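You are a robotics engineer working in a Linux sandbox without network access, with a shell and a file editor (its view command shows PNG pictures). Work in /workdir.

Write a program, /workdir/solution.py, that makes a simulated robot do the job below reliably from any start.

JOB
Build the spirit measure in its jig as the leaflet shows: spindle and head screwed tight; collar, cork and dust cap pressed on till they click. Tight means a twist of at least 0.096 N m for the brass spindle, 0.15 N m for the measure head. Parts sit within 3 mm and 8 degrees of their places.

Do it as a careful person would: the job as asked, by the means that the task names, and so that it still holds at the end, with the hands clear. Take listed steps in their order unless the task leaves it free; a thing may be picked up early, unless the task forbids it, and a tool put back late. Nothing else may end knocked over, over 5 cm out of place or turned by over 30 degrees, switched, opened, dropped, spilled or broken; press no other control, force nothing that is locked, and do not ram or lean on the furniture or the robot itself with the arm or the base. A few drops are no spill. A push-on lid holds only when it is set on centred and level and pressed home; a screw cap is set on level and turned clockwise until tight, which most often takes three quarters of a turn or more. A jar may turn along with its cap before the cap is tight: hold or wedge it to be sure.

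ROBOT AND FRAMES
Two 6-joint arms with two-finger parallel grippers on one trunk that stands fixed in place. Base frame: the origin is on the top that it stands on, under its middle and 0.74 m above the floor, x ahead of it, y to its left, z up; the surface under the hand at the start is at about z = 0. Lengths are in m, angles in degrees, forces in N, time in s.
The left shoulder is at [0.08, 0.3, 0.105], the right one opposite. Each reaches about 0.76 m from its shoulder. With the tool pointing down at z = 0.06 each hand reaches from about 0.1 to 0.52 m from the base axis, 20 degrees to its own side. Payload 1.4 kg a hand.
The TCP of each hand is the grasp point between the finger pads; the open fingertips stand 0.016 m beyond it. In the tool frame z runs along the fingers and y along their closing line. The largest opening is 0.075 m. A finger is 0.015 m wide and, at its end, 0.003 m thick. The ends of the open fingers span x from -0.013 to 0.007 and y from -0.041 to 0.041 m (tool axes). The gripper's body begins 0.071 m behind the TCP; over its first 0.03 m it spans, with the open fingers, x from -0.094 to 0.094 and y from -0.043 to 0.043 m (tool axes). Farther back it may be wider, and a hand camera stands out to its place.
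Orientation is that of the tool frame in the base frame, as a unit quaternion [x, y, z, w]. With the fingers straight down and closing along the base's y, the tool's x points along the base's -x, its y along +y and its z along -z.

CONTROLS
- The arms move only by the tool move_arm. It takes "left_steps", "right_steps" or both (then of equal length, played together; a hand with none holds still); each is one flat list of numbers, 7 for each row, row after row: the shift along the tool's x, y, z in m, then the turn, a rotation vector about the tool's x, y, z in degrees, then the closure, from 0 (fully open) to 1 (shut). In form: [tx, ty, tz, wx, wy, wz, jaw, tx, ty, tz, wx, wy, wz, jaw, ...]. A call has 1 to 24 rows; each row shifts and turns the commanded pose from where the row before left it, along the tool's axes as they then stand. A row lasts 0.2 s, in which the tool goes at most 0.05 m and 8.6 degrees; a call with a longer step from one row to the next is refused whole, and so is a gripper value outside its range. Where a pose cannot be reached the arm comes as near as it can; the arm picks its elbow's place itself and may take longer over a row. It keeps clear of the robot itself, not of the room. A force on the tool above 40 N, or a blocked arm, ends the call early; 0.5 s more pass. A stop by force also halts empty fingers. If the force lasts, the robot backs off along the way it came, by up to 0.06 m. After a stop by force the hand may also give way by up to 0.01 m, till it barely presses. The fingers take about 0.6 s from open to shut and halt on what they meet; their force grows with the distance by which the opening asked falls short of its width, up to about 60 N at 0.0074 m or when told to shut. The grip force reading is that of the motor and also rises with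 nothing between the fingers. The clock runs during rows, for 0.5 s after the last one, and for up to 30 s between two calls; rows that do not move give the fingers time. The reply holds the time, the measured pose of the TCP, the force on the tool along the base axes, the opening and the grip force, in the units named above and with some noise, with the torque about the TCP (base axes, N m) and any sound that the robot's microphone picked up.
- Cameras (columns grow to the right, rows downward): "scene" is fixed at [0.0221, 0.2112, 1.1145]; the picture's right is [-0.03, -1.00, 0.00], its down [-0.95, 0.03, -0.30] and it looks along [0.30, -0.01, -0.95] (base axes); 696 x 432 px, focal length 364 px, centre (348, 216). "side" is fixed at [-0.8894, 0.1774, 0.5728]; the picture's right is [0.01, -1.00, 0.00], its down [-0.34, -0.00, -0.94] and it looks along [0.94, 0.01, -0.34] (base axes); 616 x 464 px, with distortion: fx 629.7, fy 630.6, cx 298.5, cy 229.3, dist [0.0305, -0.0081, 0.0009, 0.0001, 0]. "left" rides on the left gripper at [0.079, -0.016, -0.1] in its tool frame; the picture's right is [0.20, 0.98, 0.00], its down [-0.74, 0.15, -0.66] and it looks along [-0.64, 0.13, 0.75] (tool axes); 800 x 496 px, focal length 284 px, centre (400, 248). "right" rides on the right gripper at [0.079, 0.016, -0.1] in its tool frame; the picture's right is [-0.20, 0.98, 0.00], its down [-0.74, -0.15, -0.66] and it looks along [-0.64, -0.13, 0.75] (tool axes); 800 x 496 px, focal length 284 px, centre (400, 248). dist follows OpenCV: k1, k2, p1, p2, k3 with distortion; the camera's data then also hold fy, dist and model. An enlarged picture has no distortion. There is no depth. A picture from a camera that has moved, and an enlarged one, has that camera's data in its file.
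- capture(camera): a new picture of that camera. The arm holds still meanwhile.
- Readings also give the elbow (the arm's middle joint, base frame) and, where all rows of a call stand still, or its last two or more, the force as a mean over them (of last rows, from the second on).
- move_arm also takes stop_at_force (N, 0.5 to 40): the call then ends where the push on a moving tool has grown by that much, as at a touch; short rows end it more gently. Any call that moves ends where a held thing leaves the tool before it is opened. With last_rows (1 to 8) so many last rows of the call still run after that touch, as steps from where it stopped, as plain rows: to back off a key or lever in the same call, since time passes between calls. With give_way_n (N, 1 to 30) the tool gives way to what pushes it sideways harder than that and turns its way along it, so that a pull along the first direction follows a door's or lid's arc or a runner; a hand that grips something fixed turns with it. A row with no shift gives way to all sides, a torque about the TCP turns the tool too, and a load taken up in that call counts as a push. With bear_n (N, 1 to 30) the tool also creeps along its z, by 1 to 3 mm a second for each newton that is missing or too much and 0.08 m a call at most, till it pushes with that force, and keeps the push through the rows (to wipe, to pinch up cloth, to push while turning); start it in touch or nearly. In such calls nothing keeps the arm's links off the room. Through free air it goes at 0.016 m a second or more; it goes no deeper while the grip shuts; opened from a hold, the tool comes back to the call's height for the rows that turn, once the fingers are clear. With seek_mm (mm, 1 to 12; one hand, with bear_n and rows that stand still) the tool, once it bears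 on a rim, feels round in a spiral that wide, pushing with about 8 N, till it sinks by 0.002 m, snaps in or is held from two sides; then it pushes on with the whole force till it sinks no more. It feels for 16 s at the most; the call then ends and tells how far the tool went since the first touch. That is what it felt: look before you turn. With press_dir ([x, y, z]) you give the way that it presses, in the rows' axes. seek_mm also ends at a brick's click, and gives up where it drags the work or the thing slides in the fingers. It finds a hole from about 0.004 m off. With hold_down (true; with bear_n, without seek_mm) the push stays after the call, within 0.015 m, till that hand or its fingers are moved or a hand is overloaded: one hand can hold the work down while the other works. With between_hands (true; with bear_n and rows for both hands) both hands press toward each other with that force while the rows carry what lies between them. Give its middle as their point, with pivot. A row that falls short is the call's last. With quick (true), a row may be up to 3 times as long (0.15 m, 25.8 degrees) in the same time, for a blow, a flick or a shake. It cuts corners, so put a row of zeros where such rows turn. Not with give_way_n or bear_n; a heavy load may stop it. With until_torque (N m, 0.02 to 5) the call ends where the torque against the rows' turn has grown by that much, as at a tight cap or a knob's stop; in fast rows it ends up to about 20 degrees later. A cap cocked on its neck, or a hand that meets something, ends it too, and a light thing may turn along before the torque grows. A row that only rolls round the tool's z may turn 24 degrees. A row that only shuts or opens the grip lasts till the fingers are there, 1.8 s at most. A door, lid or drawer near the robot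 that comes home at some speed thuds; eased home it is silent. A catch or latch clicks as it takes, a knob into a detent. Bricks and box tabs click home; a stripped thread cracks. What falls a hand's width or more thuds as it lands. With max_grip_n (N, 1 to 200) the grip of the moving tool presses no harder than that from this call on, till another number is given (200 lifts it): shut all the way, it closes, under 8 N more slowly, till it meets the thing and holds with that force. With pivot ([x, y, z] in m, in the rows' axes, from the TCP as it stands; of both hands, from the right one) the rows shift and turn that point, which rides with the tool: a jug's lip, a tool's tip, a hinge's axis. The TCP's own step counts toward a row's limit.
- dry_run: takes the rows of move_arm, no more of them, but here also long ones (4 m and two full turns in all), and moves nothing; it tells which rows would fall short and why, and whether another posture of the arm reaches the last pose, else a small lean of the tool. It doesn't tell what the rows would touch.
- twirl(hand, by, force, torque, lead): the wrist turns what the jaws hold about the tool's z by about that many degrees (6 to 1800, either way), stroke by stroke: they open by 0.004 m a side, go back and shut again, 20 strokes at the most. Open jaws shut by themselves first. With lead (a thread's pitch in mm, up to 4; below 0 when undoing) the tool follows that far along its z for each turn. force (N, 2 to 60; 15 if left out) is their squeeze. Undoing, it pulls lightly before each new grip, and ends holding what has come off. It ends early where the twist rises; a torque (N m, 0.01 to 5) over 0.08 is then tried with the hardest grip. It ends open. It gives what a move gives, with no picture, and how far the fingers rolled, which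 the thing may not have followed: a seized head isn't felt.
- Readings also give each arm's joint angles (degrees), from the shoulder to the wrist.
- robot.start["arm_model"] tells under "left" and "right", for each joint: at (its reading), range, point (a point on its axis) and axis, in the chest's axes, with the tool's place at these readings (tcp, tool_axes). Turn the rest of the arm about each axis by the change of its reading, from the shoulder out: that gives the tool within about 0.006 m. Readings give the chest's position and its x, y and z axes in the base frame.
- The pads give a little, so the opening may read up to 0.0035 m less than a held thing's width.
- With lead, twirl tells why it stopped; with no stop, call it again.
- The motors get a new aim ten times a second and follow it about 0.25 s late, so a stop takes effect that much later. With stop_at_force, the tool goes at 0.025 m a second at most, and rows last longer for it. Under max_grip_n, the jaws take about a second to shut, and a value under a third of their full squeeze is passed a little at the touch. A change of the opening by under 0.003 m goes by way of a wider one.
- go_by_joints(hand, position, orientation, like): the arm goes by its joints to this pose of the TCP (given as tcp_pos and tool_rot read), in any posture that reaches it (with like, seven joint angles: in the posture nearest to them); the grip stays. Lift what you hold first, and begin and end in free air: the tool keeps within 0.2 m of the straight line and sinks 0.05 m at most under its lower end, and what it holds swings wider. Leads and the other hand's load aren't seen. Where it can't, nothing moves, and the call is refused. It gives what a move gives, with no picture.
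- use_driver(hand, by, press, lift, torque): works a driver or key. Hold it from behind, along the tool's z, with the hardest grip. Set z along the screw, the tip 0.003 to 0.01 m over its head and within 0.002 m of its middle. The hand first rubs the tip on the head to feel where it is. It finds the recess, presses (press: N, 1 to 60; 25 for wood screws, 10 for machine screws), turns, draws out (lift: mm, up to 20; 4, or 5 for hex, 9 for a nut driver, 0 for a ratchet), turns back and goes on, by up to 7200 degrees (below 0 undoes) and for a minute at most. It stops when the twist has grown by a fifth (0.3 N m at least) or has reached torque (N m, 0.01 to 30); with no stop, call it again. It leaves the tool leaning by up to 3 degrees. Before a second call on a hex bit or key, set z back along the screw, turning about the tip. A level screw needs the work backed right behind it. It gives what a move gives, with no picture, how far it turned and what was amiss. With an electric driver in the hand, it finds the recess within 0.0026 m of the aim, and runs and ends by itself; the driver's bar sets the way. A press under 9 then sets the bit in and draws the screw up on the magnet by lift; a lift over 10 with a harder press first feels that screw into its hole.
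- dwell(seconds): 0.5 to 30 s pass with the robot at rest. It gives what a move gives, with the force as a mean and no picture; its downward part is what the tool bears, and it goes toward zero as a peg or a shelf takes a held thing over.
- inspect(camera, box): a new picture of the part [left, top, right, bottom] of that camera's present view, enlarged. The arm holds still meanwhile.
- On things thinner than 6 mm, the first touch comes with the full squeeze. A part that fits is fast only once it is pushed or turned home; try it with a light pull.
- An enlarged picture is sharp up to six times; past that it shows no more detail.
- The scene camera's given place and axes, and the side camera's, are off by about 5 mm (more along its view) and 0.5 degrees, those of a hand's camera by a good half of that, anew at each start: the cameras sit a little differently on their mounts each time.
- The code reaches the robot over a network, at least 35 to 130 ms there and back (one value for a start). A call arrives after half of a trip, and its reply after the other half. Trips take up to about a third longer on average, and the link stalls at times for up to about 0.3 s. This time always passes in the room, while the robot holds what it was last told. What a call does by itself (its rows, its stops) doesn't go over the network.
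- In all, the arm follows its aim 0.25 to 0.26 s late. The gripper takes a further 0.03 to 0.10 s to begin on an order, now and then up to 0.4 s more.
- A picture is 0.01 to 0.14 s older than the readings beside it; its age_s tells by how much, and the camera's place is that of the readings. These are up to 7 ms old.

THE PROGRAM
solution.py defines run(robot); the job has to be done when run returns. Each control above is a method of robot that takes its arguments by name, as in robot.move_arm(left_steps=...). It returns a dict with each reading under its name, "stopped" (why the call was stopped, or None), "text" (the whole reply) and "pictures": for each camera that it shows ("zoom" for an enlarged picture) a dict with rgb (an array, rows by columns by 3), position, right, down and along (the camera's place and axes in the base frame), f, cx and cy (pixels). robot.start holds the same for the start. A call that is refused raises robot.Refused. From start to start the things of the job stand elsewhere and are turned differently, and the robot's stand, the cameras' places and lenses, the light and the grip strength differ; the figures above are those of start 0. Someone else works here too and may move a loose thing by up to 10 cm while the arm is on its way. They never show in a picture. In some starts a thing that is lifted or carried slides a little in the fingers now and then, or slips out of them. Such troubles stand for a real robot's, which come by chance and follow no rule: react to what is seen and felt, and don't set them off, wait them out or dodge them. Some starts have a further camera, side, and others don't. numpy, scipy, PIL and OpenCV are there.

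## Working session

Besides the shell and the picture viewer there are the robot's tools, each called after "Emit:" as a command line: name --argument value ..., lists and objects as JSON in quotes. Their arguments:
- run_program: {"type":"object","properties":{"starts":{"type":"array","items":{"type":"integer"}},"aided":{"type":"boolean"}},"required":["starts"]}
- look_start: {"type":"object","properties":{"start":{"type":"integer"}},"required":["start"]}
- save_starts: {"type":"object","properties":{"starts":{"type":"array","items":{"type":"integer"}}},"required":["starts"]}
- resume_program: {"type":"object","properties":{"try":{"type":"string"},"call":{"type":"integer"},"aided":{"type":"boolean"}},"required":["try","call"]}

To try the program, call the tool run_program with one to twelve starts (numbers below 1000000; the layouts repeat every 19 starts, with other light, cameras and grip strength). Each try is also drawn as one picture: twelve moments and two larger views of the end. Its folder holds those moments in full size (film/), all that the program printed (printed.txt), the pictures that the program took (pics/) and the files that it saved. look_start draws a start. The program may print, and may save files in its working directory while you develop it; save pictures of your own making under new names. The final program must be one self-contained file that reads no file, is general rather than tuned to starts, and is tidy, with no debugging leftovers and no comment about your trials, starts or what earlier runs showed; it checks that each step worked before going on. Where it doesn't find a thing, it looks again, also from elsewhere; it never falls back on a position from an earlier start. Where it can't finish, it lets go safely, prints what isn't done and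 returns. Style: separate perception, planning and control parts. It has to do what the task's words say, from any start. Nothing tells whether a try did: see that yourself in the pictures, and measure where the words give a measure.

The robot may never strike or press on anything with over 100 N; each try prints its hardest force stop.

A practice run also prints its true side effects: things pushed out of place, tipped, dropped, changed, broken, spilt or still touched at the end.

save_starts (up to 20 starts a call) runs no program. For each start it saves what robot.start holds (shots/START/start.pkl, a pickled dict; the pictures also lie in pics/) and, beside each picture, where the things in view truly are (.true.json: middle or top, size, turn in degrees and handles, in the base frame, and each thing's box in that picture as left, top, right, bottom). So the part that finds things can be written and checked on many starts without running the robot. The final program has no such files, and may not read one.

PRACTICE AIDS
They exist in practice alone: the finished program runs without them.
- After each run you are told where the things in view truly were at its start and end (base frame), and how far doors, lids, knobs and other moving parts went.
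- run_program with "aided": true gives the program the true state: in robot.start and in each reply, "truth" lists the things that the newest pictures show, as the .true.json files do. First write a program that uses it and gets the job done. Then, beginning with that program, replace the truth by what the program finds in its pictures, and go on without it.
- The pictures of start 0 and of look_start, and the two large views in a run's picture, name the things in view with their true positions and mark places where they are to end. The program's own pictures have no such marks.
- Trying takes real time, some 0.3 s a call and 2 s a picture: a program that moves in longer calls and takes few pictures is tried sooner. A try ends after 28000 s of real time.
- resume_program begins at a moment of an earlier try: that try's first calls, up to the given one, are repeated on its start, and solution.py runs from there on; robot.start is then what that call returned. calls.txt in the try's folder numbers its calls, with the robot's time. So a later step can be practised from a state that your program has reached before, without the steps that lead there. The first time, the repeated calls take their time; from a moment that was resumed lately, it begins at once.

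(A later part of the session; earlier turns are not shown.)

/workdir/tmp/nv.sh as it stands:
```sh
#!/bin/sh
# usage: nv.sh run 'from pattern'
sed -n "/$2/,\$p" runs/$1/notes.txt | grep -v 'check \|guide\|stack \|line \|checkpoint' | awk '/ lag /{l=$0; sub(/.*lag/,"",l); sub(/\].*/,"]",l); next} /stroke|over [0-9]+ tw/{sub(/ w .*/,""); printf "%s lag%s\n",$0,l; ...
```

```bash
cd /workdir && cat sol/o_fitter.py
```

```text
class Thread:
    """Tells from the turns and the twists so far how to go on with a screw, and when it is tight."""
    FIRM = 0.45    # N m

    def __init__(self, step):
        self.length, self.wanted = step.turns * 2 * np.pi, step.twist
        self.turned = self.strained = 0.0
        self.idle_torques, self.tight = [], False

    @property
    def bites(self):
        return self.strained > 0

    @property
    def overturned(self):
        return self.turned > self.length + 2 * 2 * np.pi

    def take_up(self, over_seat):
        """Goes on with a screw that is seen so far over its seat."""
        self.turned = min(self.turned, self.length - 2 * np.pi * (over_seat - 1.5 * MM) / PITCH)
        self.turned, self.tight = np.clip(self.turned, 0, self.length), False

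    def next_turn(self, most):
        free = min(self.length - self.turned - 80 * DEG, most)
        return 3.5 * DEG if self.bites else max(free, 10 * DEG)

    def record(self, turn, torque):
        """It is tight at a firm twist, or once the pads have slipped round it for a while at more than is wanted."""
        self.turned += turn
        if self.turned < self.length - 40 * DEG:
            self.idle_torques.append(torque)
            return
        strain = torque - np.clip(np.median(self.idle_torques or [0]), -0.12, 0.03)
        if strain > (1.1 * self.wanted if self.bites else 0.08):
            self.strained += turn
        else:
            self.strained = max(self.strained - 2 * turn, 0.0)
        self.tight = strain > self.FIRM or (self.strained > 45 * DEG and self.turned > self.length + 25 * DEG)


class Fitter:
    """Puts one part into the jig and makes it fast there."""
    SEARCH = np.array([(0, 0), (0, 0), (1.1, 0), (-1.1, 0), (0, .9), (0, -.9), (2, 0), (-2, 0), (0, 0)]) * MM

    def __init__(self, room, inspector, name):
        self.room, self.inspector, self.name, self.step = room, inspector, name, STEPS[name]
        self.entry, self.seat = self.step.entry * MM, self.step.seat * MM
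        self.inside = self.entry - self.step.depth * MM
        self.thread, self.sounds, self.entered, self.failures = Thread(self.step), [], False, 0
        self.arm = self.held = self.usual_hold = self.plan = self.yaw = self.jig = self.axis = None

    def begin(self, arm, held):
        """Plans the work of a hand that holds the part so."""
        self.plan = plan_fitting(self.room, arm.hand, self.name, held)
        if self.plan is None:
            raise Failure(f'the {self.name} cannot be brought to the jig as it is held')
        self.arm, self.held, self.yaw, self.jig = arm, held, self.plan.yaw, self.room.jig
        self.axis = self.jig @ self.room.built.get(self.step.guide, np.eye(4))
        arm.sounds = self.sounds

    @property
    def foot(self):
        return self.held[:3, 3]

    @property
    def height(self):
        """The height of the part's foot in the jig."""
        return apply(inverse(self.jig), apply(self.arm.pose, self.foot))[2]

    @property
    def off_axis(self):
        return np.linalg.norm(apply(inverse(self.axis) @ self.arm.pose, self.foot)[:2])

    def on_axis(self, height, turn=0.0):
        """The tool's pose with the part's foot on the axis at that height in the jig, turned clockwise."""
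        base = apply(inverse(self.jig), self.axis[:3, 3])[2]
        return self.axis @ upright(UP * (height - base), self.yaw - turn - yaw_of(self.axis)) @ inverse(self.held)

    def hold(self, held):
        self.held, self.arm.load = held, (SHAPES[self.name], held)

    def look(self):
        self.jig, self.axis = self.inspector.sight_axis(self.arm, self.name, self.jig)
        self.held = self.arm.load[1]
        if SHAPES[self.name].bar is not None:
            self.yaw += wrap(yaw_of(self.jig) - self.yaw, np.pi)

    def bring(self):
        arm, top = self.arm, stack_top(self.room)
        arm.travel(self.on_axis(top + 14 * MM))
        self.look()
        if top > self.entry + 2 * MM:
            if self.height > top + 9 * MM:
                arm.slide(self.on_axis(top + 6 * MM), 5 * MM)
            for _ in range(3):
                if self.off_axis < 1.2 * MM:
                    break
                arm.nudge(arm.correction(self.on_axis(self.height), self.foot))
        arm.slide(self.on_axis(self.entry + 4.5 * MM), 8 * MM)

    def line_up(self, offset):
        """Brings the foot over the entry, onto the arc along which the shoulder will lower it."""
        arm, moves = self.arm, 0
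        self.look()
        for attempt in range(10):
            gap = np.clip(self.height - self.entry, 2.3 * MM, 5.5 * MM)
            goal = arm.before_dip(shifted(self.on_axis(self.entry - 0.5 * MM), offset), self.foot, gap + 0.5 * MM)
            miss = apply(goal - arm.pose, self.foot)
            turn = np.linalg.norm(untwist(goal @ inverse(arm.pose))[3:])
            note('line', miss * 1000, turn / DEG, 'over', (self.height - self.entry) * 1000)
            if np.linalg.norm(miss) < (0.5 + 0.04 * attempt) * MM and turn < 1.8 * DEG:
                return
            if np.linalg.norm(miss) > 5 * MM or turn > 4 * DEG:
                arm.slide(goal, 5 * MM)
                moves += 4
            else:
                arm.nudge(arm.correction(goal, self.foot))
                moves += 1
            if moves >= 4:
                self.look()
                moves = 0

    def sink(self):
        """Lowers the part onto the entry and bears lightly on it; True if it has gone in."""
        arm, inside = self.arm, self.inside
        if self.step.action == 'let in':
            arm.dip(self.foot, self.height - self.entry + 4.5 * MM)
            self.look()
            self.report('seen')
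            return self.off_axis < 1.0 * MM
        arm.dip(self.foot, self.height - self.entry + 8 * MM)
        self.report('dip')
        if self.height > inside - 1 * MM:
            arm.wiggle()
            self.report('wiggle')
        if inside < self.height < self.entry - 3 * MM:
            arm.dip(self.foot, 4 * MM)
            self.report('dip')
        self.look()
        self.report('seen')
        return self.height < inside and self.off_axis < 3 * MM

    def judge_distance(self):
        """A part that stands on the entry shows how its distance from the camera was misjudged."""
        sight = unit(self.foot - self.arm.mount[:3, 3])
        farther = (self.entry - self.height) / (self.arm.pose[2, :3] @ sight)
        most = 6 * SHAPES[self.name].roughness
        note('farther', farther * 1000)
        self.hold(shifted(self.held, sight * np.clip(0.7 * farther, -most, most)))

    def enter(self):
        for ahead, across in self.SEARCH:
            self.line_up(rot_z(heading_and_tilt(self.arm.pose)[0]) @ [ahead, across, 0])
            if self.sink():
                self.thread, self.entered = Thread(self.step), True
                return
            if self.step.action != 'let in':
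                self.judge_distance()
            self.arm.dip(self.foot, self.height - self.entry - 4.5 * MM)
        raise Failure(f'the {self.name} does not go in')

    def report(self, word):
        arm = self.arm
        local = apply(inverse(self.axis), apply(arm.pose, self.foot))
        note(word, 'h', self.height * 1000, 'off', local[:2] * 1000, 'lean', lean_of(inverse(self.axis) @ arm.pose @ self.held) / DEG, 'w', arm.opening * 1000, arm._reading[arm.hand + '_wrist_force'], arm._reading[arm.hand + '_wrist_torque'], (arm.command - arm.joints) / DEG)

    def lower(self, height):
        """Lets the part down along its guide till it rests."""
        arm = self.arm
        if self.height > height + 2 * MM:
            arm.slide(self.on_axis(height - 1 * MM), 4 * MM, free=False)
            self.report('lower')
        for _ in range(3):
            if self.height < height + 0.8 * MM:
                return
            before = self.height
            arm.dip(self.foot, self.height - height + 4 * MM)
            arm.wiggle()
            self.report('lower')
            if before - self.height < 1 * MM:
                return

    @property
    def clicked(self):
        return [sound for sound in self.sounds if sound in ('snap', 'pop')][-1:] == ['snap']

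    def press(self):
        self.arm.shut(self.step.squeeze)
        for force in (6, 12, 18, 24, 30):
            self.arm.lean_on(self.foot, -UP * force)
            self.report('press %d' % force)
            if self.clicked and force > 6:
                break
        self.arm.lean_on(self.foot, -UP * 2)
        self.report('eased')

    def sweep(self, height, start, end, step=8 * DEG):
        """The poses of a turn about the axis, from one angle of the stroke to another."""
        count = max(2, int(np.ceil(abs(end - start) / step)))
        return [self.on_axis(height, turn) for turn in np.linspace(start, end, count + 1)]

    @property
    def stroke_angle(self):
        """How far the hand stands turned from the start of its stroke."""
        turn = heading_and_tilt(self.on_axis(0.0))[0] - heading_and_tilt(self.arm.pose)[0]
        return wrap(turn - self.plan.stroke / 2) + self.plan.stroke / 2

    @property
    def straightest(self):
        """The angle of the stroke at which the wrist is turned least."""
        return np.clip(stance_of(self.arm.hand, self.on_axis(self.seat))[3], 0, self.plan.stroke)

    def open_and_turn_back(self, height, angle):
        arm = self.arm
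        arm.open_to(usual_width(self.name) + 14 * MM)
        self.held = self.usual_hold
        arm.follow(self.sweep(height, self.stroke_angle, angle)[1:])
        arm.relax()

    def take_hold(self, height):
        """Shuts the fingers, which stand round the part, on it; gives its height as it is then seen."""
        arm, yaw = self.arm, self.yaw - yaw_of(self.jig)
        self.jig, fit = self.inspector.measure_seat(arm, self.name, self.jig, [height], yaw)
        if fit.support > 0.25:
            self.axis, height = self.jig @ upright(fit.position), fit.position[2]
        goal = self.on_axis(height, self.stroke_angle)
        for _ in range(2):
            if np.linalg.norm(apply(goal - arm.pose, self.foot)) > 2 * MM:
                arm.nudge(arm.correction(goal, self.foot))
        arm.shut(self.step.squeeze or Handler.GRIP)
        if not -4.5 * MM < arm.opening - usual_width(self.name) < 2 * MM:
            raise Failure(f'the fingers missed the {self.name} in the jig')
        self.hold(centred(inverse(arm.pose) @ goal @ self.held, self.name))
        self.report('shut')
        return height

    def stroke(self, height):
        """Turns briskly while the seat is far, then in short steps; True once the twist shows that it is tight."""
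        arm, push, thread = self.arm, -UP * 2.5, self.thread
        angle = self.stroke_angle
        while angle < self.plan.stroke - 3 * DEG + thread.bites * 15 * DEG:
            more = thread.next_turn(self.plan.stroke - angle)
            poses = self.sweep(height, angle, angle + more, (8 if more > 15 * DEG else 4) * DEG)
            torque = arm.turn(poses, self.foot, push)
            thread.record(more, torque)
            note('turn %.0f twist %.2f strained %.0f' % (thread.turned / DEG, torque, thread.strained / DEG))
            angle += more
            if thread.tight:
                return True
        return False

    def screw(self):
        self.usual_hold = inverse(grasp_pose(np.eye(4), *heading_and_tilt(inverse(self.held)), self.step.grip * MM))
        height = self.height
        self.arm.shut(self.step.squeeze)
        while not self.stroke(height) and not self.thread.overturned:
            self.open_and_turn_back(height, 0.0)
            height = self.take_hold(height)
            TRUE(self.name)
        self.arm.relax()
        self.report('relaxed')
        self.open_and_turn_back(height, self.straightest)

    def over_stack(self, height):
        """The height of the part's foot, were it held with the fingertips just over all that is in the jig."""
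        top = max(stack_top(self.room), height + SHAPES[self.name].height)
        return top + 6 * MM - apply(inverse(self.held), UP * FINGERTIP)[2]

    def let_go(self):
        rise = self.over_stack(max(self.seat, min(self.height, self.entry))) - self.height
        self.arm.open_to(wide_opening(usual_width(self.name)))
        self.arm.withdraw(UP * rise)

    @property
    def fastened(self):
        return {'screw': self.thread.tight or self.thread.overturned, 'press': self.clicked}.get(self.step.action, True)

    def examine(self):
        """Looks for the part in the jig and notes it as built if it is fast in its place; gives its height."""
        room, yaw = self.room, self.yaw - yaw_of(self.jig)
        for heights in ([self.seat], np.arange(self.seat, max(self.entry, stack_top(room)) + 6 * MM, 6 * MM)):
            self.jig, fit = self.inspector.measure_seat(self.arm, self.name, self.jig, heights, yaw)
            if fit.support > 0.42:
                break
        self.entered = fit.support > (0.25 if self.entered else 0.5)
        room.loose.pop(self.name, None)
        if not self.entered:
            raise Failure(f'the {self.name} is not in the jig')
        if abs(fit.position[2] - self.seat) < 2.7 * MM and lean_of(fit.pose) < 6 * DEG and self.fastened:
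            room.built[self.name] = upright([*np.clip(fit.position[:2], -0.7 * MM, 0.7 * MM), self.seat], yaw_of(fit.pose))
        else:
            room.loose[self.name] = room.jig @ fit.pose
        return fit.position[2]

    def finish(self):
        if self.step.action == 'set':
            self.lower(self.seat)
        if self.step.action == 'press':
            self.lower(self.seat + 1 * MM)
            self.press()
        if self.step.action == 'screw':
            self.screw()
        self.let_go()
        self.examine()

    def fit(self, arm):
        """Puts in the part that the hand holds."""
        self.begin(arm, arm.load[1])
        self.bring()
        self.enter()
        self.finish()

    def refit(self, arm, held):
        """Looks for the part in the jig and, if it is there but not in its place, takes it again and goes on."""
        self.begin(arm, held)
        arm.set_opening(wide_opening(usual_width(self.name)))
        above = self.on_axis(self.over_stack(self.entry), self.straightest)
        arm.travel(tilted_into_reach(self.room, arm.hand, above))
        height = self.examine()
        if self.name in self.room.built:
            return
        arm.glide(above, self.on_axis(height, self.straightest))
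        height = self.take_hold(height)
        del self.room.loose[self.name]
        self.thread.take_up(height - self.seat)
        if height > self.entry - 1 * MM and not self.thread.turned:
            self.entered = False
            arm.dip(self.foot, min(height - self.entry - 4.5 * MM, 0))
            self.enter()
        self.finish()
```

```bash
cd /workdir && cat sol/c_things.py | sed -n 1,268p
```

```text
def ring(material, inner, outer, height, bevel, inner_bevel):
    return Shape([(r, z, material) for r, z in (
        (inner + inner_bevel, 0), (outer - bevel, 0), (outer, bevel), (outer, height - bevel),
        (outer - bevel, height), (inner + inner_bevel, height), (inner, height - inner_bevel),
        (inner, inner_bevel))])


def faces(material, *corners):
    return [(r, z, material) for r, z in corners]


SHAPES = {
    'push bar': Shape(faces('black', (0, 0), (11.2, 0), (12, .8), (12, 13.2), (11.2, 14))
                      + faces('steel', (6.5, 14), (6.5, 39.3), (5.8, 40), (2.9, 40), (2.9, 48.2), (2.1, 49), (0, 49)),
                      bar=(46, 5, 0, 8)),
    'return spring': Shape(faces('steel', (8, .2), (8.6, .2), (9.4, 1.2), (9.4, 16.8), (8.6, 17.8), (8, 17.8),
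                                 (7.2, 16.8), (7.2, 1.2)), roughness=0.35),
    'chrome housing': Shape(faces('chrome', (7.1, 0), (23, 0), (24, 1), (24, 6.6), (24, 19.85), (22.85, 21), (21.65, 21),
                                  (20.65, 20), (20.65, 7.9), (8.1, 7.9), (7.1, 6.9)), creases=(3, 4, 6, 7, 8, 9, 10)),
    'brass spindle': Shape(faces('brass', (0, 0), (8.2, 0), (9, .8), (9, 9.2), (8.2, 10), (6, 10), (6, 43.2),
                                 (5.2, 44), (2.9, 44), (2.9, 52.2), (2.1, 53), (0, 53))),
    'red seal': ring('red', 14, 20, 5, .7, 1.2),
    'sight tube': ring('glass', 17.6, 20, 34, .7, .2),
    'green seal': ring('green', 6.7, 20, 5, .8, 1.1),
    'measure head': Shape(faces('black', (0, 0), (21.2, 0), (22, .8), (22, 11.2), (21.2, 12), (9, 12), (9, 23.4),
                                (8.2, 24.2), (6.5, 24.2), (6.5, 51.6), (5.9, 52.2))
                          + faces('steel', (5, 52.2), (5, 61.4), (4.4, 62), (0, 62))),
    'copper collar': ring('copper', 9.65, 19, 12, 1, .9),
    'tapered cork': Shape(faces('cork', (7.1, 0), (11.4, 0), (12, .6), (10, 27.4), (9.4, 28), (7.1, 28))),
    'dust cap': Shape(faces('yellow', (0, 0), (7.4, 0), (8, .6), (8, 13.2), (7.2, 14), (0, 14))),
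}
SEALS = ('red seal', 'green seal')
REST_HALF, REST_HEIGHT = np.array([77, 32]) * MM, 12 * MM


@dataclass(frozen=True)
class Step:
    """How one part goes into the jig. Heights are those of its foot over the table, in mm."""
    action: str
    guide: str            # the part whose axis it follows
    entry: float          # where it first meets a close fit
    depth: float          # how far below that it has surely gone in
    seat: float
    grip: float           # the fingertips' height over its foot
    tilts: tuple          # of the tool, in degrees, best first
    turns: float = 0.0    # from the start of its thread to its seat
    twist: float = 0.0    # that makes it tight, in N m
    squeeze: float = 0.0  # for screwing it in or pressing it on, in N


STEPS = {
    'push bar': Step('set', 'jig', 31.3, 5, 20, 18, (10, 0, 20, 28, 35)),
    'return spring': Step('set', 'push bar', 60, 5, 34, 4, (10, 0, 20, 28, 35)),
    'chrome housing': Step('set', 'push bar', 60, 4.5, 52, 5, (10, 0, 20, 28, 35)),
    'brass spindle': Step('screw', 'push bar', 69, 1.5, 60, 22, (12, 5, 20, 27), 6, 0.096, 60),
    'red seal': Step('let in', 'chrome housing', 73, 0, 60, 1.0, (10, 20, 0, 28, 35)),
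    'sight tube': Step('set', 'chrome housing', 73, 4.5, 64.6, 14, (10, 0, 20, 28, 35)),
    'green seal': Step('set', 'brass spindle', 104, 2.8, 98.6, 1.0, (10, 20, 0, 28, 35)),
    'measure head': Step('screw', 'brass spindle', 113, 2.8, 104.7, 3.5, (12, 18, 6, 24, 30, 36), 3, 0.15, 40),
    'copper collar': Step('press', 'measure head', 128.7, 5, 117.5, 3.5, (12, 18, 24, 30, 36), squeeze=38),
    'tapered cork': Step('press', 'measure head', 156.7, 5, 129.5, 5, (12, 18, 24, 30, 36), squeeze=38),
    'dust cap': Step('press', 'measure head', 166.7, 4.5, 157.5, 4, (12, 18, 24, 30, 36), squeeze=38),
}
PITCH = 1 * MM


class Jig:
    """The jig: a rounded plate with four bolts, and a block with four lugs and the pin on it."""
    roughness = 0.05 * MM
    HALF = np.array([65, 40]) * MM
    THICKNESS = 6 * MM
    ROUNDING = 1.9 * MM
    BOLT = np.array([55.1, 30.05, 9.1]) * MM
    BOLT_RADIUS = 5.1 * MM
    BLOCK = np.array([42, 15, 20.25]) * MM
    LUG_X = np.array([27.15, 36.85]) * MM
    LUG_Y = np.array([5.6, 7.3, 11.85]) * MM
    LUG_Z = np.array([27.5, 30]) * MM
    PIN = np.array([4, 2.8, 30.1, 31.25]) * MM
    TOP = 31 * MM

    def __init__(self, near_edges=False):
        """The plate's near edges merge with its shadow, so they are left out unless asked for."""
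        self.near_edges, level = near_edges, self.BLOCK[2]
        corners = [np.array([x, y, 1]) for x in (-1, 1) for y in (-1, 1)]
        hexagon = np.array([rot_z(k * np.pi / 3)[:, 0] for k in range(6)]) * self.BOLT_RADIUS
        self.bolts = [Prism(hexagon + self.BOLT * c, UP * (self.THICKNESS - self.BOLT[2])) for c in corners]
        (inner, bevel, outer), (shoulder, top) = self.LUG_Y, self.LUG_Z
        section = np.array([(self.LUG_X[0], y, z) for y, z in (
            (inner, level), (outer, level), (outer, top), (bevel, top), (inner, shoulder))])
        self.lugs = [Prism(section * c, c * [np.ptp(self.LUG_X), 0, 0]) for c in corners]
        radius, tip, shoulder, top = self.PIN / MM
        self.pin = Shape(faces('steel', (0, level / MM), (radius, level / MM), (radius, shoulder), (tip, top), (0, top)))

    def contains(self, points):
        x, y, z = np.moveaxis(points, -1, 0)
        x, y, margin = abs(x), abs(y), 0.3 * MM
        block = (x < self.BLOCK[0]) & (y < self.BLOCK[1]) & (z < self.BLOCK[2] - margin)
        lug = ((x > self.LUG_X[0] + margin) & (x < self.LUG_X[1] - margin) & (y < self.LUG_Y[2] - margin)
               & (z < self.LUG_Z[1] - margin) & (y - margin > np.interp(z, self.LUG_Z, self.LUG_Y[:2])))
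        return block | lug | self.pin.contains(points)

    def outline(self, eye, spacing=1.0 * MM):
        pieces = [self.pin.outline(eye, 0.6 * spacing)]
        for k in range(4):
            out = rot_z(k * np.pi / 2)[:, 0]
            along, distance, half = np.cross(UP, out), self.HALF[k % 2], self.HALF[1 - k % 2] - 3 * MM
            near = eye @ out > distance
            core = out * (distance - self.ROUNDING) + UP * (self.ROUNDING if near else self.THICKNESS - self.ROUNDING)
            normal = unit(np.cross(along, eye - core))
            normal *= np.sign(normal @ out)
            middle = core + normal * self.ROUNDING
            if self.near_edges or not near:
                pieces.append(segment(middle - along * half, middle + along * half, normal, int(half / spacing)))
        for bolt in self.bolts:
            pieces += bolt.edges(eye, 1.5 * spacing)
        for lug in self.lugs:
            pieces += lug.edges(eye, 2.0 * spacing, creases=True)
        return [np.vstack(column) for column in zip(*pieces)]


class Fingers:
    """The two finger blades in the tool frame, for a given opening."""
    EDGE = 6.5 * MM
    TIP = 14.5 * MM
    BACK = np.array([0, 27.1, 45, 58, 67, 72, 82]) * MM
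    WIDTH = np.array([13.6, 36.5, 52, 75, 108, 108, 108]) * MM
    THICKNESS = np.array([3.03, 7.75, 15.2, 20.6, 24.3, 26.4, 30]) * MM

    def __init__(self, opening):
        self.half = opening / 2

    def contains(self, points, margin=0.8 * MM):
        back, across, out = self.TIP - points[..., 2], self.EDGE - points[..., 0], abs(points[..., 1]) - self.half
        return ((back > -margin) & (across > -margin) & (out > -margin)
                & (across < np.interp(back, self.BACK, self.WIDTH) + 3 * margin)
                & (out < np.interp(back, self.BACK, self.THICKNESS) + margin))


class FingerEdges(Fingers):
    """Those edges of the blades that the hand's own camera sees against the room."""
    roughness = 0.01 * MM

    def contains(self, points, margin=0.0):
        return np.zeros(points.shape[:-1], bool)

    def outline(self, eye, spacing=1.0 * MM):
        pieces = []
        for side in (-1, 1):
            def point(across, out, back):
                return np.array([self.EDGE - across, side * (self.half + out), self.TIP - back])
            outward = np.array([0, side, 0.0])
            ridge = [point(0, self.THICKNESS[k], self.BACK[k]) for k in range(3)]
            heel = point(self.WIDTH[0], 0, 0)
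            pieces += [segment(ridge[0], ridge[1], outward, 20), segment(ridge[1], ridge[2], outward, 14),
                       segment(heel, point(43 * MM, 1.3 * MM, 35 * MM), -outward, 20),
                       segment(point(3 * MM, 0, 0), point(11 * MM, 0, 0), -outward, 8),
                       segment(point(0, 0.8 * MM, 0), point(0, 2.2 * MM, 0), UP, 4)]
        return [np.vstack(column) for column in zip(*pieces)]


class Group:
    """Several (shape, pose) bodies taken as one rigid body."""
    roughness = 0.05 * MM
    bar = None

    def __init__(self, bodies):
        self.bodies = list(bodies)

    def contains(self, points):
        return np.any([shape.contains(apply(inverse(pose), points)) for shape, pose in self.bodies], 0)

    def outline(self, eye, spacing=1.0 * MM):
        pieces = []
        for shape, pose in self.bodies:
            points, tangents, outward = shape.outline(apply(inverse(pose), eye), spacing)
            pieces.append((apply(pose, points), tangents @ pose[:3, :3].T, outward @ pose[:3, :3].T))
        return [np.vstack(column) for column in zip(*pieces)]


# ======================================================================================
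# The arms' kinematics. Joints: yaw, shoulder, elbow, wrist pitch, wrist yaw, roll.
# ======================================================================================

SIDES = {'left': 1.0, 'right': -1.0}
LINKS = np.array([[0.02, 0, 0], [0, 0, 0.264], [-0.06, 0, 0.245], [0, 0, 0.0736], [0, 0, 0], [0.044, 0, 0.1667]])
TURNS = (rot_z, rot_y, rot_y, rot_y, rot_x, rot_z)
AXES = (2, 1, 1, 1, 0, 2)
LOWEST = np.array([-143, -83, 26, -84, -84, -113]) * DEG
HIGHEST = np.array([143, 113, 170, 84, 84, 113]) * DEG
MASSES = np.array([0, 1.24, 0.85, 0.46, 0.35, 0.9])
MASS_CENTRES = np.array([[0, 0, 0], [0, 0, 0.13], [-0.055, 0, 0.12], [-0.02, 0, 0.06], [0, 0, 0], [0.01, 0, 0.08]])
STIFFNESS = np.array([80, 80, 80, 10, 10, 10.0])
FULL_OPENING = 75 * MM
FINGERTIP = 16 * MM


def arm_base(hand):
    return np.array([0.06, 0.3 * SIDES[hand], 0.105])


def tool_pose(position, heading, tilt):
    """A pose whose fingers close level and lean from straight down toward the heading."""
    return frame(rot_z(heading) @ rot_y(np.pi - tilt), position)


def heading_and_tilt(pose):
    heading = np.arctan2(-pose[0, 1], pose[1, 1])
    return heading, np.arctan2(pose[:3, 2] @ rot_z(heading)[:, 0], -pose[2, 2])


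class Chain:
    """An arm at given joint angles: its joints' places and axes, and the tool's pose."""

    def __init__(self, hand, joints):
        rotation, point = np.eye(3), arm_base(hand)
        self.points, self.axes, self.centres = np.zeros((3, 6, 3))
        for k in range(6):
            rotation = rotation @ TURNS[k](joints[k])
            self.points[k], self.axes[k] = point, rotation[:, AXES[k]]
            self.centres[k] = point + rotation @ MASS_CENTRES[k]
            point = point + rotation @ LINKS[k]
        self.tool = frame(rotation, point)

    def jacobian(self, point=None):
        point = self.tool[:3, 3] if point is None else point
        return np.hstack([np.cross(self.axes, point - self.points), self.axes]).T

    def gravity_torques(self):
        mass = np.cumsum(MASSES[::-1])[::-1, None]
        moment = np.cumsum((MASSES[:, None] * self.centres)[::-1], 0)[::-1]
        return (np.cross(moment - mass * self.points, -9.81 * UP) * self.axes).sum(1)


def joints_for(hand, pose):
    """The joint angles that put the tool at the pose, or None if it is too far or too near."""
    wrist = pose[:3, 3] - pose[:3, :3] @ LINKS[5] - arm_base(hand)
    yaw = np.arctan2(wrist[1], wrist[0])
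    turn = rot_z(-yaw) @ pose[:3, :3]
    pitch = np.arctan2(turn[0, 2], turn[2, 2]) % (2 * np.pi)
    x = np.hypot(wrist[0], wrist[1]) - LINKS[0, 0] - LINKS[3, 2] * np.sin(pitch)
    z = wrist[2] - LINKS[3, 2] * np.cos(pitch)
    upper, fore = LINKS[1, 2], np.linalg.norm(LINKS[2])
    cosine = (x * x + z * z - upper ** 2 - fore ** 2) / (2 * upper * fore)
    if abs(cosine) > 1:
        return None
    bend = np.arccos(cosine)
    shoulder = np.arctan2(x, z) - np.arctan2(fore * np.sin(bend), upper + fore * cosine)
    elbow = bend + np.arctan2(-LINKS[2, 0], LINKS[2, 2])
    return np.array([yaw, shoulder, elbow, pitch - shoulder - elbow, -np.arcsin(turn[1, 2]),
                     np.arctan2(turn[1, 0], turn[1, 1])])


def read_pose(hand, reading):
    return frame(Rotation.from_quat(reading[hand + '_tool_rot']).as_matrix(), reading[hand + '_tcp_pos'])


def read_joints(hand, reading):
    """The motors' angles, sharpened by the tool pose that is read along with them."""
    q, side = np.radians(reading[hand + '_joint angles']), SIDES[hand]
    joints = np.array([-side * q[0], q[1], q[3], q[4], -side * (q[5] - np.pi / 2), -side * q[6]])
    chain, pose = Chain(hand, joints), read_pose(hand, reading)
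    weights = np.repeat([1 / (0.1 * MM), 1 / 6e-4], 3)
    miss = np.r_[pose[:3, 3] - chain.tool[:3, 3], untwist(pose @ inverse(chain.tool))[3:]]
    system = np.vstack([chain.jacobian() * weights[:, None], np.eye(6) / 5e-4])
    return joints + np.linalg.lstsq(system, np.r_[miss * weights, np.zeros(6)], rcond=None)[0]
```

```bash
cd /workdir && cat sol/l_survey.py sol/f_parts.py; cat tmp/dev.py; cat tmp/run_d.py
```

```text
def blind_spots(view, groups):
    """The pixels of a view that are covered by groups of spheres."""
    mask = np.zeros(view.rgb.shape[:2], np.uint8)
    for spheres in groups:
        depths = view.depths(spheres[:, :3])
        for (x, y), depth, radius in zip(view.pixels(spheres[:, :3]), depths, spheres[:, 3]):
            if depth > 2 * radius and max(abs(x), abs(y)) < 9999:
                cv2.circle(mask, (int(x), int(y)), int(view.focal * radius / depth) + 2, 1, -1)
    return mask


def covered(view, bodies):
    """The pixels of a view that are covered by convex bodies, each given by its corners."""
    mask = np.zeros(view.rgb.shape[:2], np.uint8)
    for corners in bodies:
        ahead = corners[view.depths(corners) > 0.01]
        if len(ahead):
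            cv2.fillConvexPoly(mask, cv2.convexHull(view.pixels(ahead).astype(np.int32)), 1)
    return cv2.dilate(mask, np.ones((5, 5), np.uint8))


def finger_pieces(arm):
    """A hand's fingers as convex bodies."""
    pieces = []
    for side in (-1, 1):
        sections = [[(Fingers.EDGE - x, side * (arm.opening / 2 + y), Fingers.TIP - back)
                     for x in (0, width) for y in (0, thickness)]
                    for back, width, thickness in zip(Fingers.BACK, Fingers.WIDTH, Fingers.THICKNESS)]
        pieces += [apply(arm.pose, lower + upper) for lower, upper in zip(sections, sections[1:])]
    return pieces


def fixture_pieces(room):
    """The leaflet and all that is in the jig, with a margin, as convex bodies."""
    pieces = [apply(room.leaflet, leaflet_face(np.linspace(-.22, .22, 9), np.linspace(0, 1.02, 6)))]
    if room.built:
        pieces.append(apply(room.jig, [(x, y, z) for x in (-.05, .05) for y in (-.015, .015) for z in (0, .035)]))
        pieces.append(apply(room.jig, np.vstack([AROUND * 0.03 + UP * z for z in (0.02, stack_top(room) + 5 * MM)])))
    return pieces


class Lookout:
    """Takes the pictures from which the room and the arms' errors are learned."""
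    JIG_CORNERS = level_border(.065, .04, .005, .065)
    VIEWS = 8
    HAND_RANGE = 0.45

    def __init__(self, robot, room, arms):
        self.robot, self.room, self.arms = robot, room, arms
        self.scene_error = np.zeros(3)

    def hand_sight(self, arm):
        view = arm.look()
        others = [other.bulk() for other in self.arms.values() if other is not arm]
        return Sight(view, covered(view, finger_pieces(arm)) | blind_spots(view, others))

    def scene_sight(self, zoom=1):
        """The scene camera's view, pieced together from enlarged tiles over the work area."""
        picture = self.robot.capture(camera='scene')['pictures']['scene']
        view = View(picture, shifted(camera_pose(picture), self.scene_error))
        if zoom > 1:
            mosaic = cv2.resize(view.rgb, None, fx=zoom, fy=zoom, interpolation=cv2.INTER_LINEAR)
            wanted = view.pixels(self.room.open_spots(0.04))
            for tile in np.unique(wanted[view.shows(wanted)] * zoom // view.size, axis=0):
                box = [int(v) for v in np.r_[tile * view.size, (tile + 1) * view.size] // zoom]
                picture = self.robot.inspect(camera='scene', box=box)['pictures']['zoom']
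                scale = view.focal * zoom / picture['f']
                x, y = view.centre * zoom - np.array([picture['cx'], picture['cy']]) * scale + (scale - 1) / 2
                cv2.warpAffine(np.asarray(picture['rgb']), np.array([[scale, 0, x], [0, scale, y]]),
                               mosaic.shape[1::-1], mosaic, cv2.INTER_LINEAR, cv2.BORDER_TRANSPARENT)
            cx, cy = view.centre * zoom
            view = View(dict(rgb=mosaic, f=view.focal * zoom, cx=cx, cy=cy), view.pose)
        return Sight(view, blind_spots(view, [arm.bulk() * [1, 1, 1, 0.8] for arm in self.arms.values()]))

    def note_fixtures(self, sight):
        """Notes the jig and the leaflet as far as they show; True once both are known."""
        room, jig = self.room, find_jig(sight)
        if jig is not None and (room.jig is None or np.linalg.norm((jig - room.jig)[:3, 3]) < 0.08):
            room.calibration.set_rough_jig(jig)
        leaflet = None if room.jig is None else find_leaflet(sight, room.jig)
        room.leaflet = room.leaflet if leaflet is None else leaflet
        return room.leaflet is not None

    def find_fixtures(self):
        """If the arms hide the jig or the leaflet, they are drawn straight in, and the hands look as well."""
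        if self.note_fixtures(self.scene_sight()):
            return
        for inward in (0, 45, -20):
            for arm in self.arms.values():
                bearing = stance_of(arm.hand, arm.pose)[1]
                turn = np.clip(-SIDES[arm.hand] * inward * DEG - bearing, -90 * DEG, 90 * DEG)
                arm.travel(pose_of(arm.hand, [0.2, bearing, 0.13, turn, 0]))
                self.room.arms[arm.hand] = arm.bulk()
            if self.note_fixtures(self.scene_sight()):
                return
            if any(self.note_fixtures(self.hand_sight(arm)) for arm in self.arms.values()):
                return
        raise Failure('the jig and its leaflet are not in sight')

    def loose_parts(self, sight, reach):
        """The parts that are not yet built in and that show within reach of the view's camera."""
        room, eye = self.room, sight.view.eye
        sight.seen &= covered(sight.view, fixture_pieces(room)) == 0
        coarse, spots = (grid[np.linalg.norm(grid - eye, axis=1) < reach] for grid in map(room.open_spots, (6 * MM, 3 * MM)))
        rest = find_rest(sight, coarse) if room.rest is None or reach > self.HAND_RANGE else None
        room.rest = room.rest if rest is None else rest
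        on_rest = room.on_rest(spots)
        wanted = [name for name in STEPS if name not in room.built]
        choices = [(name, np.eye(4), spots[~on_rest]) for name in wanted]
        choices += [(name, frame(None, UP * REST_HEIGHT), spots[on_rest]) for name in wanted if name in SEALS]
        found = find_parts(sight, choices)
        SEEN(sight, found, room)
        for name, place in room.mistaken:
            if name in found and found[name].merit < 0.45 and np.linalg.norm(found[name].pose[:3, 3] - place) < 0.02:
                del found[name]
        return found

    def note_parts(self, sight, reach):
        """Notes the parts that a sight shows. Someone may have moved them a little way."""
        room = self.room
        for name, found in self.loose_parts(sight, reach).items():
            place = found.pose[:3, 3]
            old = room.loose.get(name, found.pose)[:3, 3]
            moved, trust = np.linalg.norm(place - old), room.trust.get(name, 1.0) * (name in room.loose)
            steep = unit(sight.view.eye - place)[2] > 0.6
            if moved < 0.035:
                better = found.merit > trust or (found.merit > 0.25 and steep)
            else:
                better = found.merit > trust + 0.1 or (found.merit > 0.38 and moved < 0.13 and sight.shows(old))
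            if better:
                room.loose[name] = found.pose
                room.trust[name] = max(found.merit, trust * (moved < 0.035))

    def survey(self, sight):
        self.note_parts(sight, np.inf)

    def look_around(self, arm):
        self.note_parts(self.hand_sight(arm), self.HAND_RANGE)

    def sweep(self, arm, names):
        """Looks from one pose after another till the parts are found."""
        for pose in lookout_poses(self.room, arm.hand):
            if all(self.room.knows(name) for name in names):
                return
            with suppress(Failure):
                arm.travel(pose)
            self.look_around(arm)

    def measure_mount(self, arm):
        """Finds where the hand's camera sits from how it sees the fingers; False unless three views agree."""
        tool, spread = inverse(arm.mount), np.repeat([3.5 * MM, 0.3 * DEG], 3)
        for opening in (FULL_OPENING, 20 * MM, 45 * MM):
            arm.open_to(opening)
            tips = apply(arm.pose, [(0, y * (opening / 2 + 10 * MM), z) for y in (-1, 1) for z in (-.025, .015)])
            view = arm.look(tips)
            fit = fit_fingers(view, arm.opening, view.pose @ tool, spread)
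            note('mount', arm.hand, fit.support, untwist(arm._given_mount @ inverse(view.pose) @ fit.pose) * 1000, view=view, bodies=[(FingerEdges(arm.opening), fit.pose)])
            if fit.support < 0.55:
                return False
            tool, spread = inverse(view.pose) @ fit.pose, fit.covariance * 1.5
        arm.mount = inverse(tool)
        return True

    def sight_jig(self, arm):
        """Takes a picture of the jig and learns from it; False if the jig was not made out."""
        room, calibration = self.room, self.room.calibration
        first = calibration.count(arm.hand) == 0
        doubt = 50 * MM if first else 25 * MM
        view = arm.look(apply(room.jig, self.JIG_CORNERS), doubt * 0.8)
        fit = fit_jig(view, room.jig, [arm.fingers, *room.bodies()], doubt)
        note('jig', arm.hand, fit.support, untwist(inverse(room.jig) @ fit.pose) * np.repeat([1000, 1 / DEG], 3), view=view, bodies=[(Jig(), fit.pose)])
        if fit.support < 0.48:
            return False
        calibration.learn(arm.hand, arm.joints, arm.sense, fit)
        return True

    def calibrate(self, arm):
        """Learns an arm's errors from views of the jig; False if it has seen too little."""
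        room, measured, jig = self.room, False, self.room.jig
        for count in (self.VIEWS, 2 * self.VIEWS):
            for pose in calibration_poses(room, arm.hand, count):
                if room.calibration.count(arm.hand) < self.VIEWS:
                    with suppress(Failure):
                        arm.travel(pose)
                        measured = measured or self.measure_mount(arm)
                        if measured:
                            self.sight_jig(arm)
        room.shift((room.jig - jig)[:3, 3])
        self.scene_error += (room.jig - jig)[:3, 3]
        v = room.calibration.values[arm.hand]; note(arm.hand, room.calibration.count(arm.hand), v[:18] / DEG, v[18:21] * 1000, v[21:] / DEG, room.jig[:2, 3] * 1000, self.scene_error * 1000)
        return room.calibration.count(arm.hand) >= 2


AROUND = np.array([rot_z(a)[:, 0] for a in np.arange(24) * np.pi / 12])


def part_pattern(name, pose):
    """The pattern of a part that rests in that pose over the origin, with bare table round it."""
    points, materials = SHAPES[name].skin()
    points = apply(pose, points)
    border = points[np.argmax(points @ AROUND.T, 0)] * [1, 1, 0] + AROUND * 7 * MM
    return ([(points[materials == material], material, 1.0, .1) for material in set(materials)]
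            + [(points[::2], 'edge', 1.5, .5), (border, materials[0], -1.0, .0), (border, 'table', 1.0, .5)])


def likely_poses(sight, name, resting, spots, count):
    """The poses on the spots in which a part that rests so matches the view's colours best, with their scores."""
    shape, pattern = SHAPES[name], part_pattern(name, resting)
    for material in (shape.materials[0], 'edge'):
        spots = spots_showing(sight, material, spots, 8 * MM, shape.radius)
    on_table = [(AROUND[::2] * (shape.extent + 20 * MM), 'table', 1.0, .3)]
    spots = spots[pattern_scores(sight, on_table, spots * [1, 1, 0]) > 0]
    turns = 2 * np.pi if abs(resting[2, 2]) < 0.99 else np.pi if shape.bar is not None else DEG
    yaws = np.arange(0, turns, 10 * DEG)
    places = np.c_[np.repeat(spots[:, :2], len(yaws), 0), np.tile(yaws, len(spots))]
    scores, found = pattern_scores(sight, pattern, places), []
    while len(found) < count and len(places) and scores.max() > 0.1:
        best = np.argmax(scores)
        found.append((upright([*places[best, :2], 0], places[best, 2]) @ resting, scores[best]))
        scores[np.linalg.norm(places[:, :2] - places[best, :2], axis=1) < 8 * MM + shape.radius / 2] = 0
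    return found


class Sighting:
    """A part at one place of a view, with a merit made of its colours and its outline."""

    def __init__(self, view, name, guess, score):
        shape = SHAPES[name]
        spread = spread_in(np.eye(4), guess, [5 * MM, 5 * MM, 1 * MM, 0.4 * DEG, 0.4 * DEG, 8 * DEG])
        near = view.around(apply(guess, UP * shape.height / 2), shape.extent + shape.height / 2 + 25 * MM)
        fit = best_fit(near, shape, guess, spread, (), max(4 * MM, shape.radius / 3))
        self.name, self.pose, self.merit = name, fit.pose, score * fit.support
        pixels = view.pixels(apply(fit.pose, shape.skin()[0])).astype(np.float32)
        self._middle, self._hull = tuple(pixels.mean(0).tolist()), cv2.convexHull(pixels)

    def overlaps(self, other):
        return any(cv2.pointPolygonTest(a._hull, b._middle, True) > -2 for a, b in ((self, other), (other, self)))


def find_parts(sight, choices):
    """Shares out the things in a view among the parts. choices lists (name, resting pose, spots)."""
    sightings = [Sighting(sight.view, name, pose, score) for name, resting, spots in choices
                 for pose, score in likely_poses(sight, name, resting, spots, 4)]
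    names, things, best = list(dict.fromkeys(choice[0] for choice in choices)), [], {}
    merits = np.zeros((len(names), len(sightings)))
    for sighting in sorted(sightings, key=lambda sighting: -sighting.merit):
        column = next((k for k, thing in enumerate(things) if thing.overlaps(sighting)), len(things))
        things += [sighting] * (column == len(things))
        cell = names.index(sighting.name), column
        merits[cell] = best.setdefault(cell, sighting).merit
    cells = zip(*linear_sum_assignment(merits ** 2, maximize=True))
    return {best[cell].name: best[cell] for cell in cells if merits[cell] > 0.15}

import pickle, time
np.set_printoptions(precision=2, suppress=True, linewidth=220)
LOG = []; TEXT = []; DATA = []; ROBOT = [None]; CLOCK = [0.0]
def fmt(a):
    if isinstance(a, (float, np.floating)): return '%.2f' % a
    return str(a)
def note(*words, view=None, bodies=(), others=()):
    line = '%5.0f ' % CLOCK[0] + ' '.join(fmt(w) for w in words)
    if view is not None:
        im = np.ascontiguousarray(view.rgb).clip(0, 255).astype(np.uint8)
        LOG.append(dict(text=line, jpg=cv2.imencode('.webp', im, [cv2.IMWRITE_WEBP_QUALITY, 101])[1], f=view.focal, c=view.centre, pose=view.pose, bodies=[(describe(s), p) for s, p in bodies], others=[(describe(s), p) for s, p in others]))
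        line = '[%d] ' % (len(LOG) - 1) + line
    TEXT.append(line)
def describe(s):
    for n, t in SHAPES.items():
        if t is s: return n
    if isinstance(s, Group): return ('Group', [(describe(a), p) for a, p in s.bodies])
    if isinstance(s, Fingers): return (type(s).__name__, s.half * 2)
    return (type(s).__name__,)
class Spy:
    def __init__(s, robot): s._r = robot; s.start = robot.start; s.Refused = robot.Refused; s.truth = {t['name']: t for t in robot.start.get('truth', [])}; s.n = 0; ROBOT[0] = s
    def __getattr__(s, name):
        def call(**k):
            r = getattr(s._r, name)(**k); s.n += 1
            CLOCK[0] = r.get('time_s', CLOCK[0])
            s.truth.update({t['name']: t for t in r.get('truth', [])})
            extra = [l for l in r['text'].split('\n') if l and not l.startswith(('left_', 'right_', 'time_s', 'chest')) and 'joints allow' not in l and 'stops so far' not in l] if name not in ('inspect', 'capture') else []
            if extra or r.get('stopped'): note('  call', s.n, name, str(r.get('stopped'))[:80], [e[:110] for e in extra if not e.startswith('stopped')])
            return r
        return call
def save():
    pickle.dump(LOG, open('log.pkl', 'wb')); pickle.dump(DATA, open('data.pkl', 'wb')); open('notes.txt', 'w').write('\n'.join(TEXT) + '\n')
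WORLD = {}; OVER = {}
def TRUE(name, fresh=False):
    if not ROBOT[0].truth: return
    if fresh: ROBOT[0].capture(camera='scene')
    t = ROBOT[0].truth.get(name)
    if t: note('   true', name, t['foot_top_z'], 'yaw', t['yaw'], 'tilt', t['tilt'], t['centre'][:2])
def SEEN(sight, found, room):
    T = ROBOT[0].truth; words = []
    for n, f in found.items():
        e = np.linalg.norm((f.pose - room.loose[n])[:2, 3]) * 1000 if n in room.loose else -np.linalg.norm(f.pose[:2, 3] - T[n]['centre'][:2]) * 1000 if n in T else -1
        words.append('%s %.2f/%.0f%s' % (n.split()[0 if 'seal' in n else 1], f.merit, e, '!!' if abs(e) > 25 else ''))
    note('seen:', ', '.join(words), '' if room.rest is not None else 'NO REST', view=sight.view, bodies=[(SHAPES[n], f.pose) for n, f in found.items()])
    LOG[-1]['seen'] = np.packbits(sight.seen > 0); LOG[-1]['truth'] = dict(T)
def TROUBLE(name, failure):
    TRUE(name, True); CHECKPOINT('trouble')
def CHECKPOINT(label, extra=None):
    room, arms = WORLD['room'], WORLD['arms']
    plain = lambda o, skip: {k: v for k, v in o.__dict__.items() if k not in skip}
    state = dict(n=ROBOT[0].n, cal=room.calibration.__dict__, room=plain(room, ['calibration']), more=WORLD.get('more', lambda: None)(),
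                 arms={h: (plain(a, ['robot', 'room', 'calibration', 'friction', 'load', '_reading', '_lens']), a.friction.__dict__, a.load and (describe(a.load[0]), a.load[1]),
                           {k: v for k, v in a._lens.items() if k != 'rgb'}) for h, a in arms.items()})
    WORLD.setdefault('ck', {})[ROBOT[0].n] = pickle.dumps(state)
    pickle.dump(WORLD['ck'], open('ck.pkl', 'wb')); note('checkpoint', label, 'call', ROBOT[0].n)
def restore(robot, run, n):
    state = pickle.loads(pickle.load(open('/workdir/runs/%s/ck.pkl' % run, 'rb'))[n])
    room = Room(Calibration()); room.calibration.__dict__.update(state['cal']); room.__dict__.update(state['room']); arms = {}
    for h, (d, f, load, lens) in state['arms'].items():
        a = arms[h] = Arm.__new__(Arm); a.__dict__.update(d); a.robot, a.room, a.calibration = robot, room, room.calibration
        a.friction = Friction(h); a.friction.__dict__.update(f); a.load = load and (SHAPES[load[0]], load[1]); a._reading = robot.start
        a._lens = dict(lens, rgb=np.zeros((496, 800, 3), np.uint8))
    robot.n = n
    return room, arms, state
def restore_builder(robot, run, n):
    room, arms, state = restore(robot, run, n)
    b = Builder.__new__(Builder); b.room, b.arms = room, arms; b.lookout = Lookout(robot, room, arms); b.inspector = Inspector(room); b.handler = Handler(room, b.inspector)
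    b.hands, hand, b.lookout.scene_error = state['more']; b.arm = arms.get(hand); watch(b)
    return b
def watch(b):
    WORLD.update(room=b.room, arms=b.arms, more=lambda: (b.hands, b.arm and b.arm.hand, b.lookout.scene_error))

def run(robot):
    robot = Spy(robot)
    try:
        builder = Builder(robot); watch(builder); builder.run()
    finally:
        save()
```

```bash
cd /workdir && ls runs/023_start72; grep -n '===== measure' runs/023_start72/notes.txt; tmp/nv.sh 023_start72 '===== measure' | head -70; tail -12 runs/023_start72/printed.txt
```

```text
calls.txt
ck.pkl
data.pkl
film.png
notes.txt
printed.txt
solution.py
372:  690 ===== measure head
  690 ===== measure head
  690 grasp right 70.00 11.51 relay
[135]   712 seen: head 0.41/9 
[136]   712 locate measure head 0.81 [9.33 1.24 0.22] z -0.26
[137]   712 locate measure head 0.82 [-0.07 -0.02 -0.02] z -0.27
  712 grasp right 70.00 11.46 relay
  724 SHORT [-0.   -2.42  1.85 -2.01 -0.25 -0.01]
[138]   725 seen:  
[139]   725 locate measure head 0.74 [2.3  2.81 1.15] z 0.88
[140]   725 locate measure head 0.76 [ 0.02 -0.03  0.05] z 0.93
  725 grasp right 70.00 11.63 relay
  737 SHORT [-0.27  2.66 -2.58  2.21 -0.2  -0.01]
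[141]   738 seen:  
[142]   738 locate measure head 0.76 [-6.1  -2.57 -0.02] z 0.90
[143]   738 locate measure head 0.87 [ 1.4   0.08 -0.45] z 0.45
  738 grasp right 70.00 11.52 relay
[144]   748 seen: head 0.42/2 
[145]   748 locate measure head 0.82 [ 0.99  2.51 -0.56] z -0.10
[146]   748 locate measure head 0.81 [-0.09 -0.03  0.01] z -0.09
  748 grasp right 70.00 11.69 relay
  761 SHORT [ 0.08 -1.72  2.74 -2.01 -0.05 -0.01]
[147]   762 seen: head 0.33/5 
[148]   762 locate measure head 0.82 [ 4.08 -0.52  1.04] z 0.95
[149]   762 locate measure head 0.82 [ 0.07 -0.01 -0.02] z 0.93
  762 grasp right 70.00 11.59 relay
  774 SHORT [ 0.03  2.19 -1.52  1.8   0.01  0.02]
[150]   775 seen:  
[151]   775 locate measure head 0.74 [-2.94 -1.14 -0.93] z 0.00
[152]   775 locate measure head 0.83 [ 0.71  0.05 -0.21] z -0.21
  775 FAILURE measure head the measure head cannot be taken
  775    true measure head [0.0, 0.062] yaw -75.00 tilt 0 [0.78, -0.159]
  778 grasp right 70.00 11.54 relay
[153]   790 seen: head 0.37/1 
[154]   790 locate measure head 0.85 [-0.89  0.99  0.04] z -0.17
[155]   790 locate measure head 0.84 [-0.47 -0.07  0.13] z -0.04
  790 grasp right 70.00 11.63 relay
  803 SHORT [ 0.06 -3.17  3.23 -2.62 -0.08  0.03]
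[156]   804 seen:  
  File "solution.py", line 2176, in pinpoint
    room, fit = self.room, self.locate(arm, name)
                           ~~~~~~~~~~~^^^^^^^^^^^
  File "solution.py", line 2166, in locate
    view = arm.look(part_corners(name, guess), doubt)
  File "solution.py", line 1754, in look
    self._note_joints(joints_for(self.hand, camera_pose(picture) @ inverse(self._given_mount)))
    ~~~~~~~~~~~~~~~~~^^^^^^^^^^^^^^^^^^^^^^^^^^^^^^^^^^^^^^^^^^^^^^^^^^^^^^^^^^^^^^^^^^^^^^^^^^
  File "solution.py", line 1732, in _note_joints
    self.sense, self.joints = sense_after(self.sense, joints - self.joints), joints
                                                      ~~~~~~~^~~~~~~~~~~~~
TypeError: unsupported operand type(s) for -: 'NoneType' and 'float'
```

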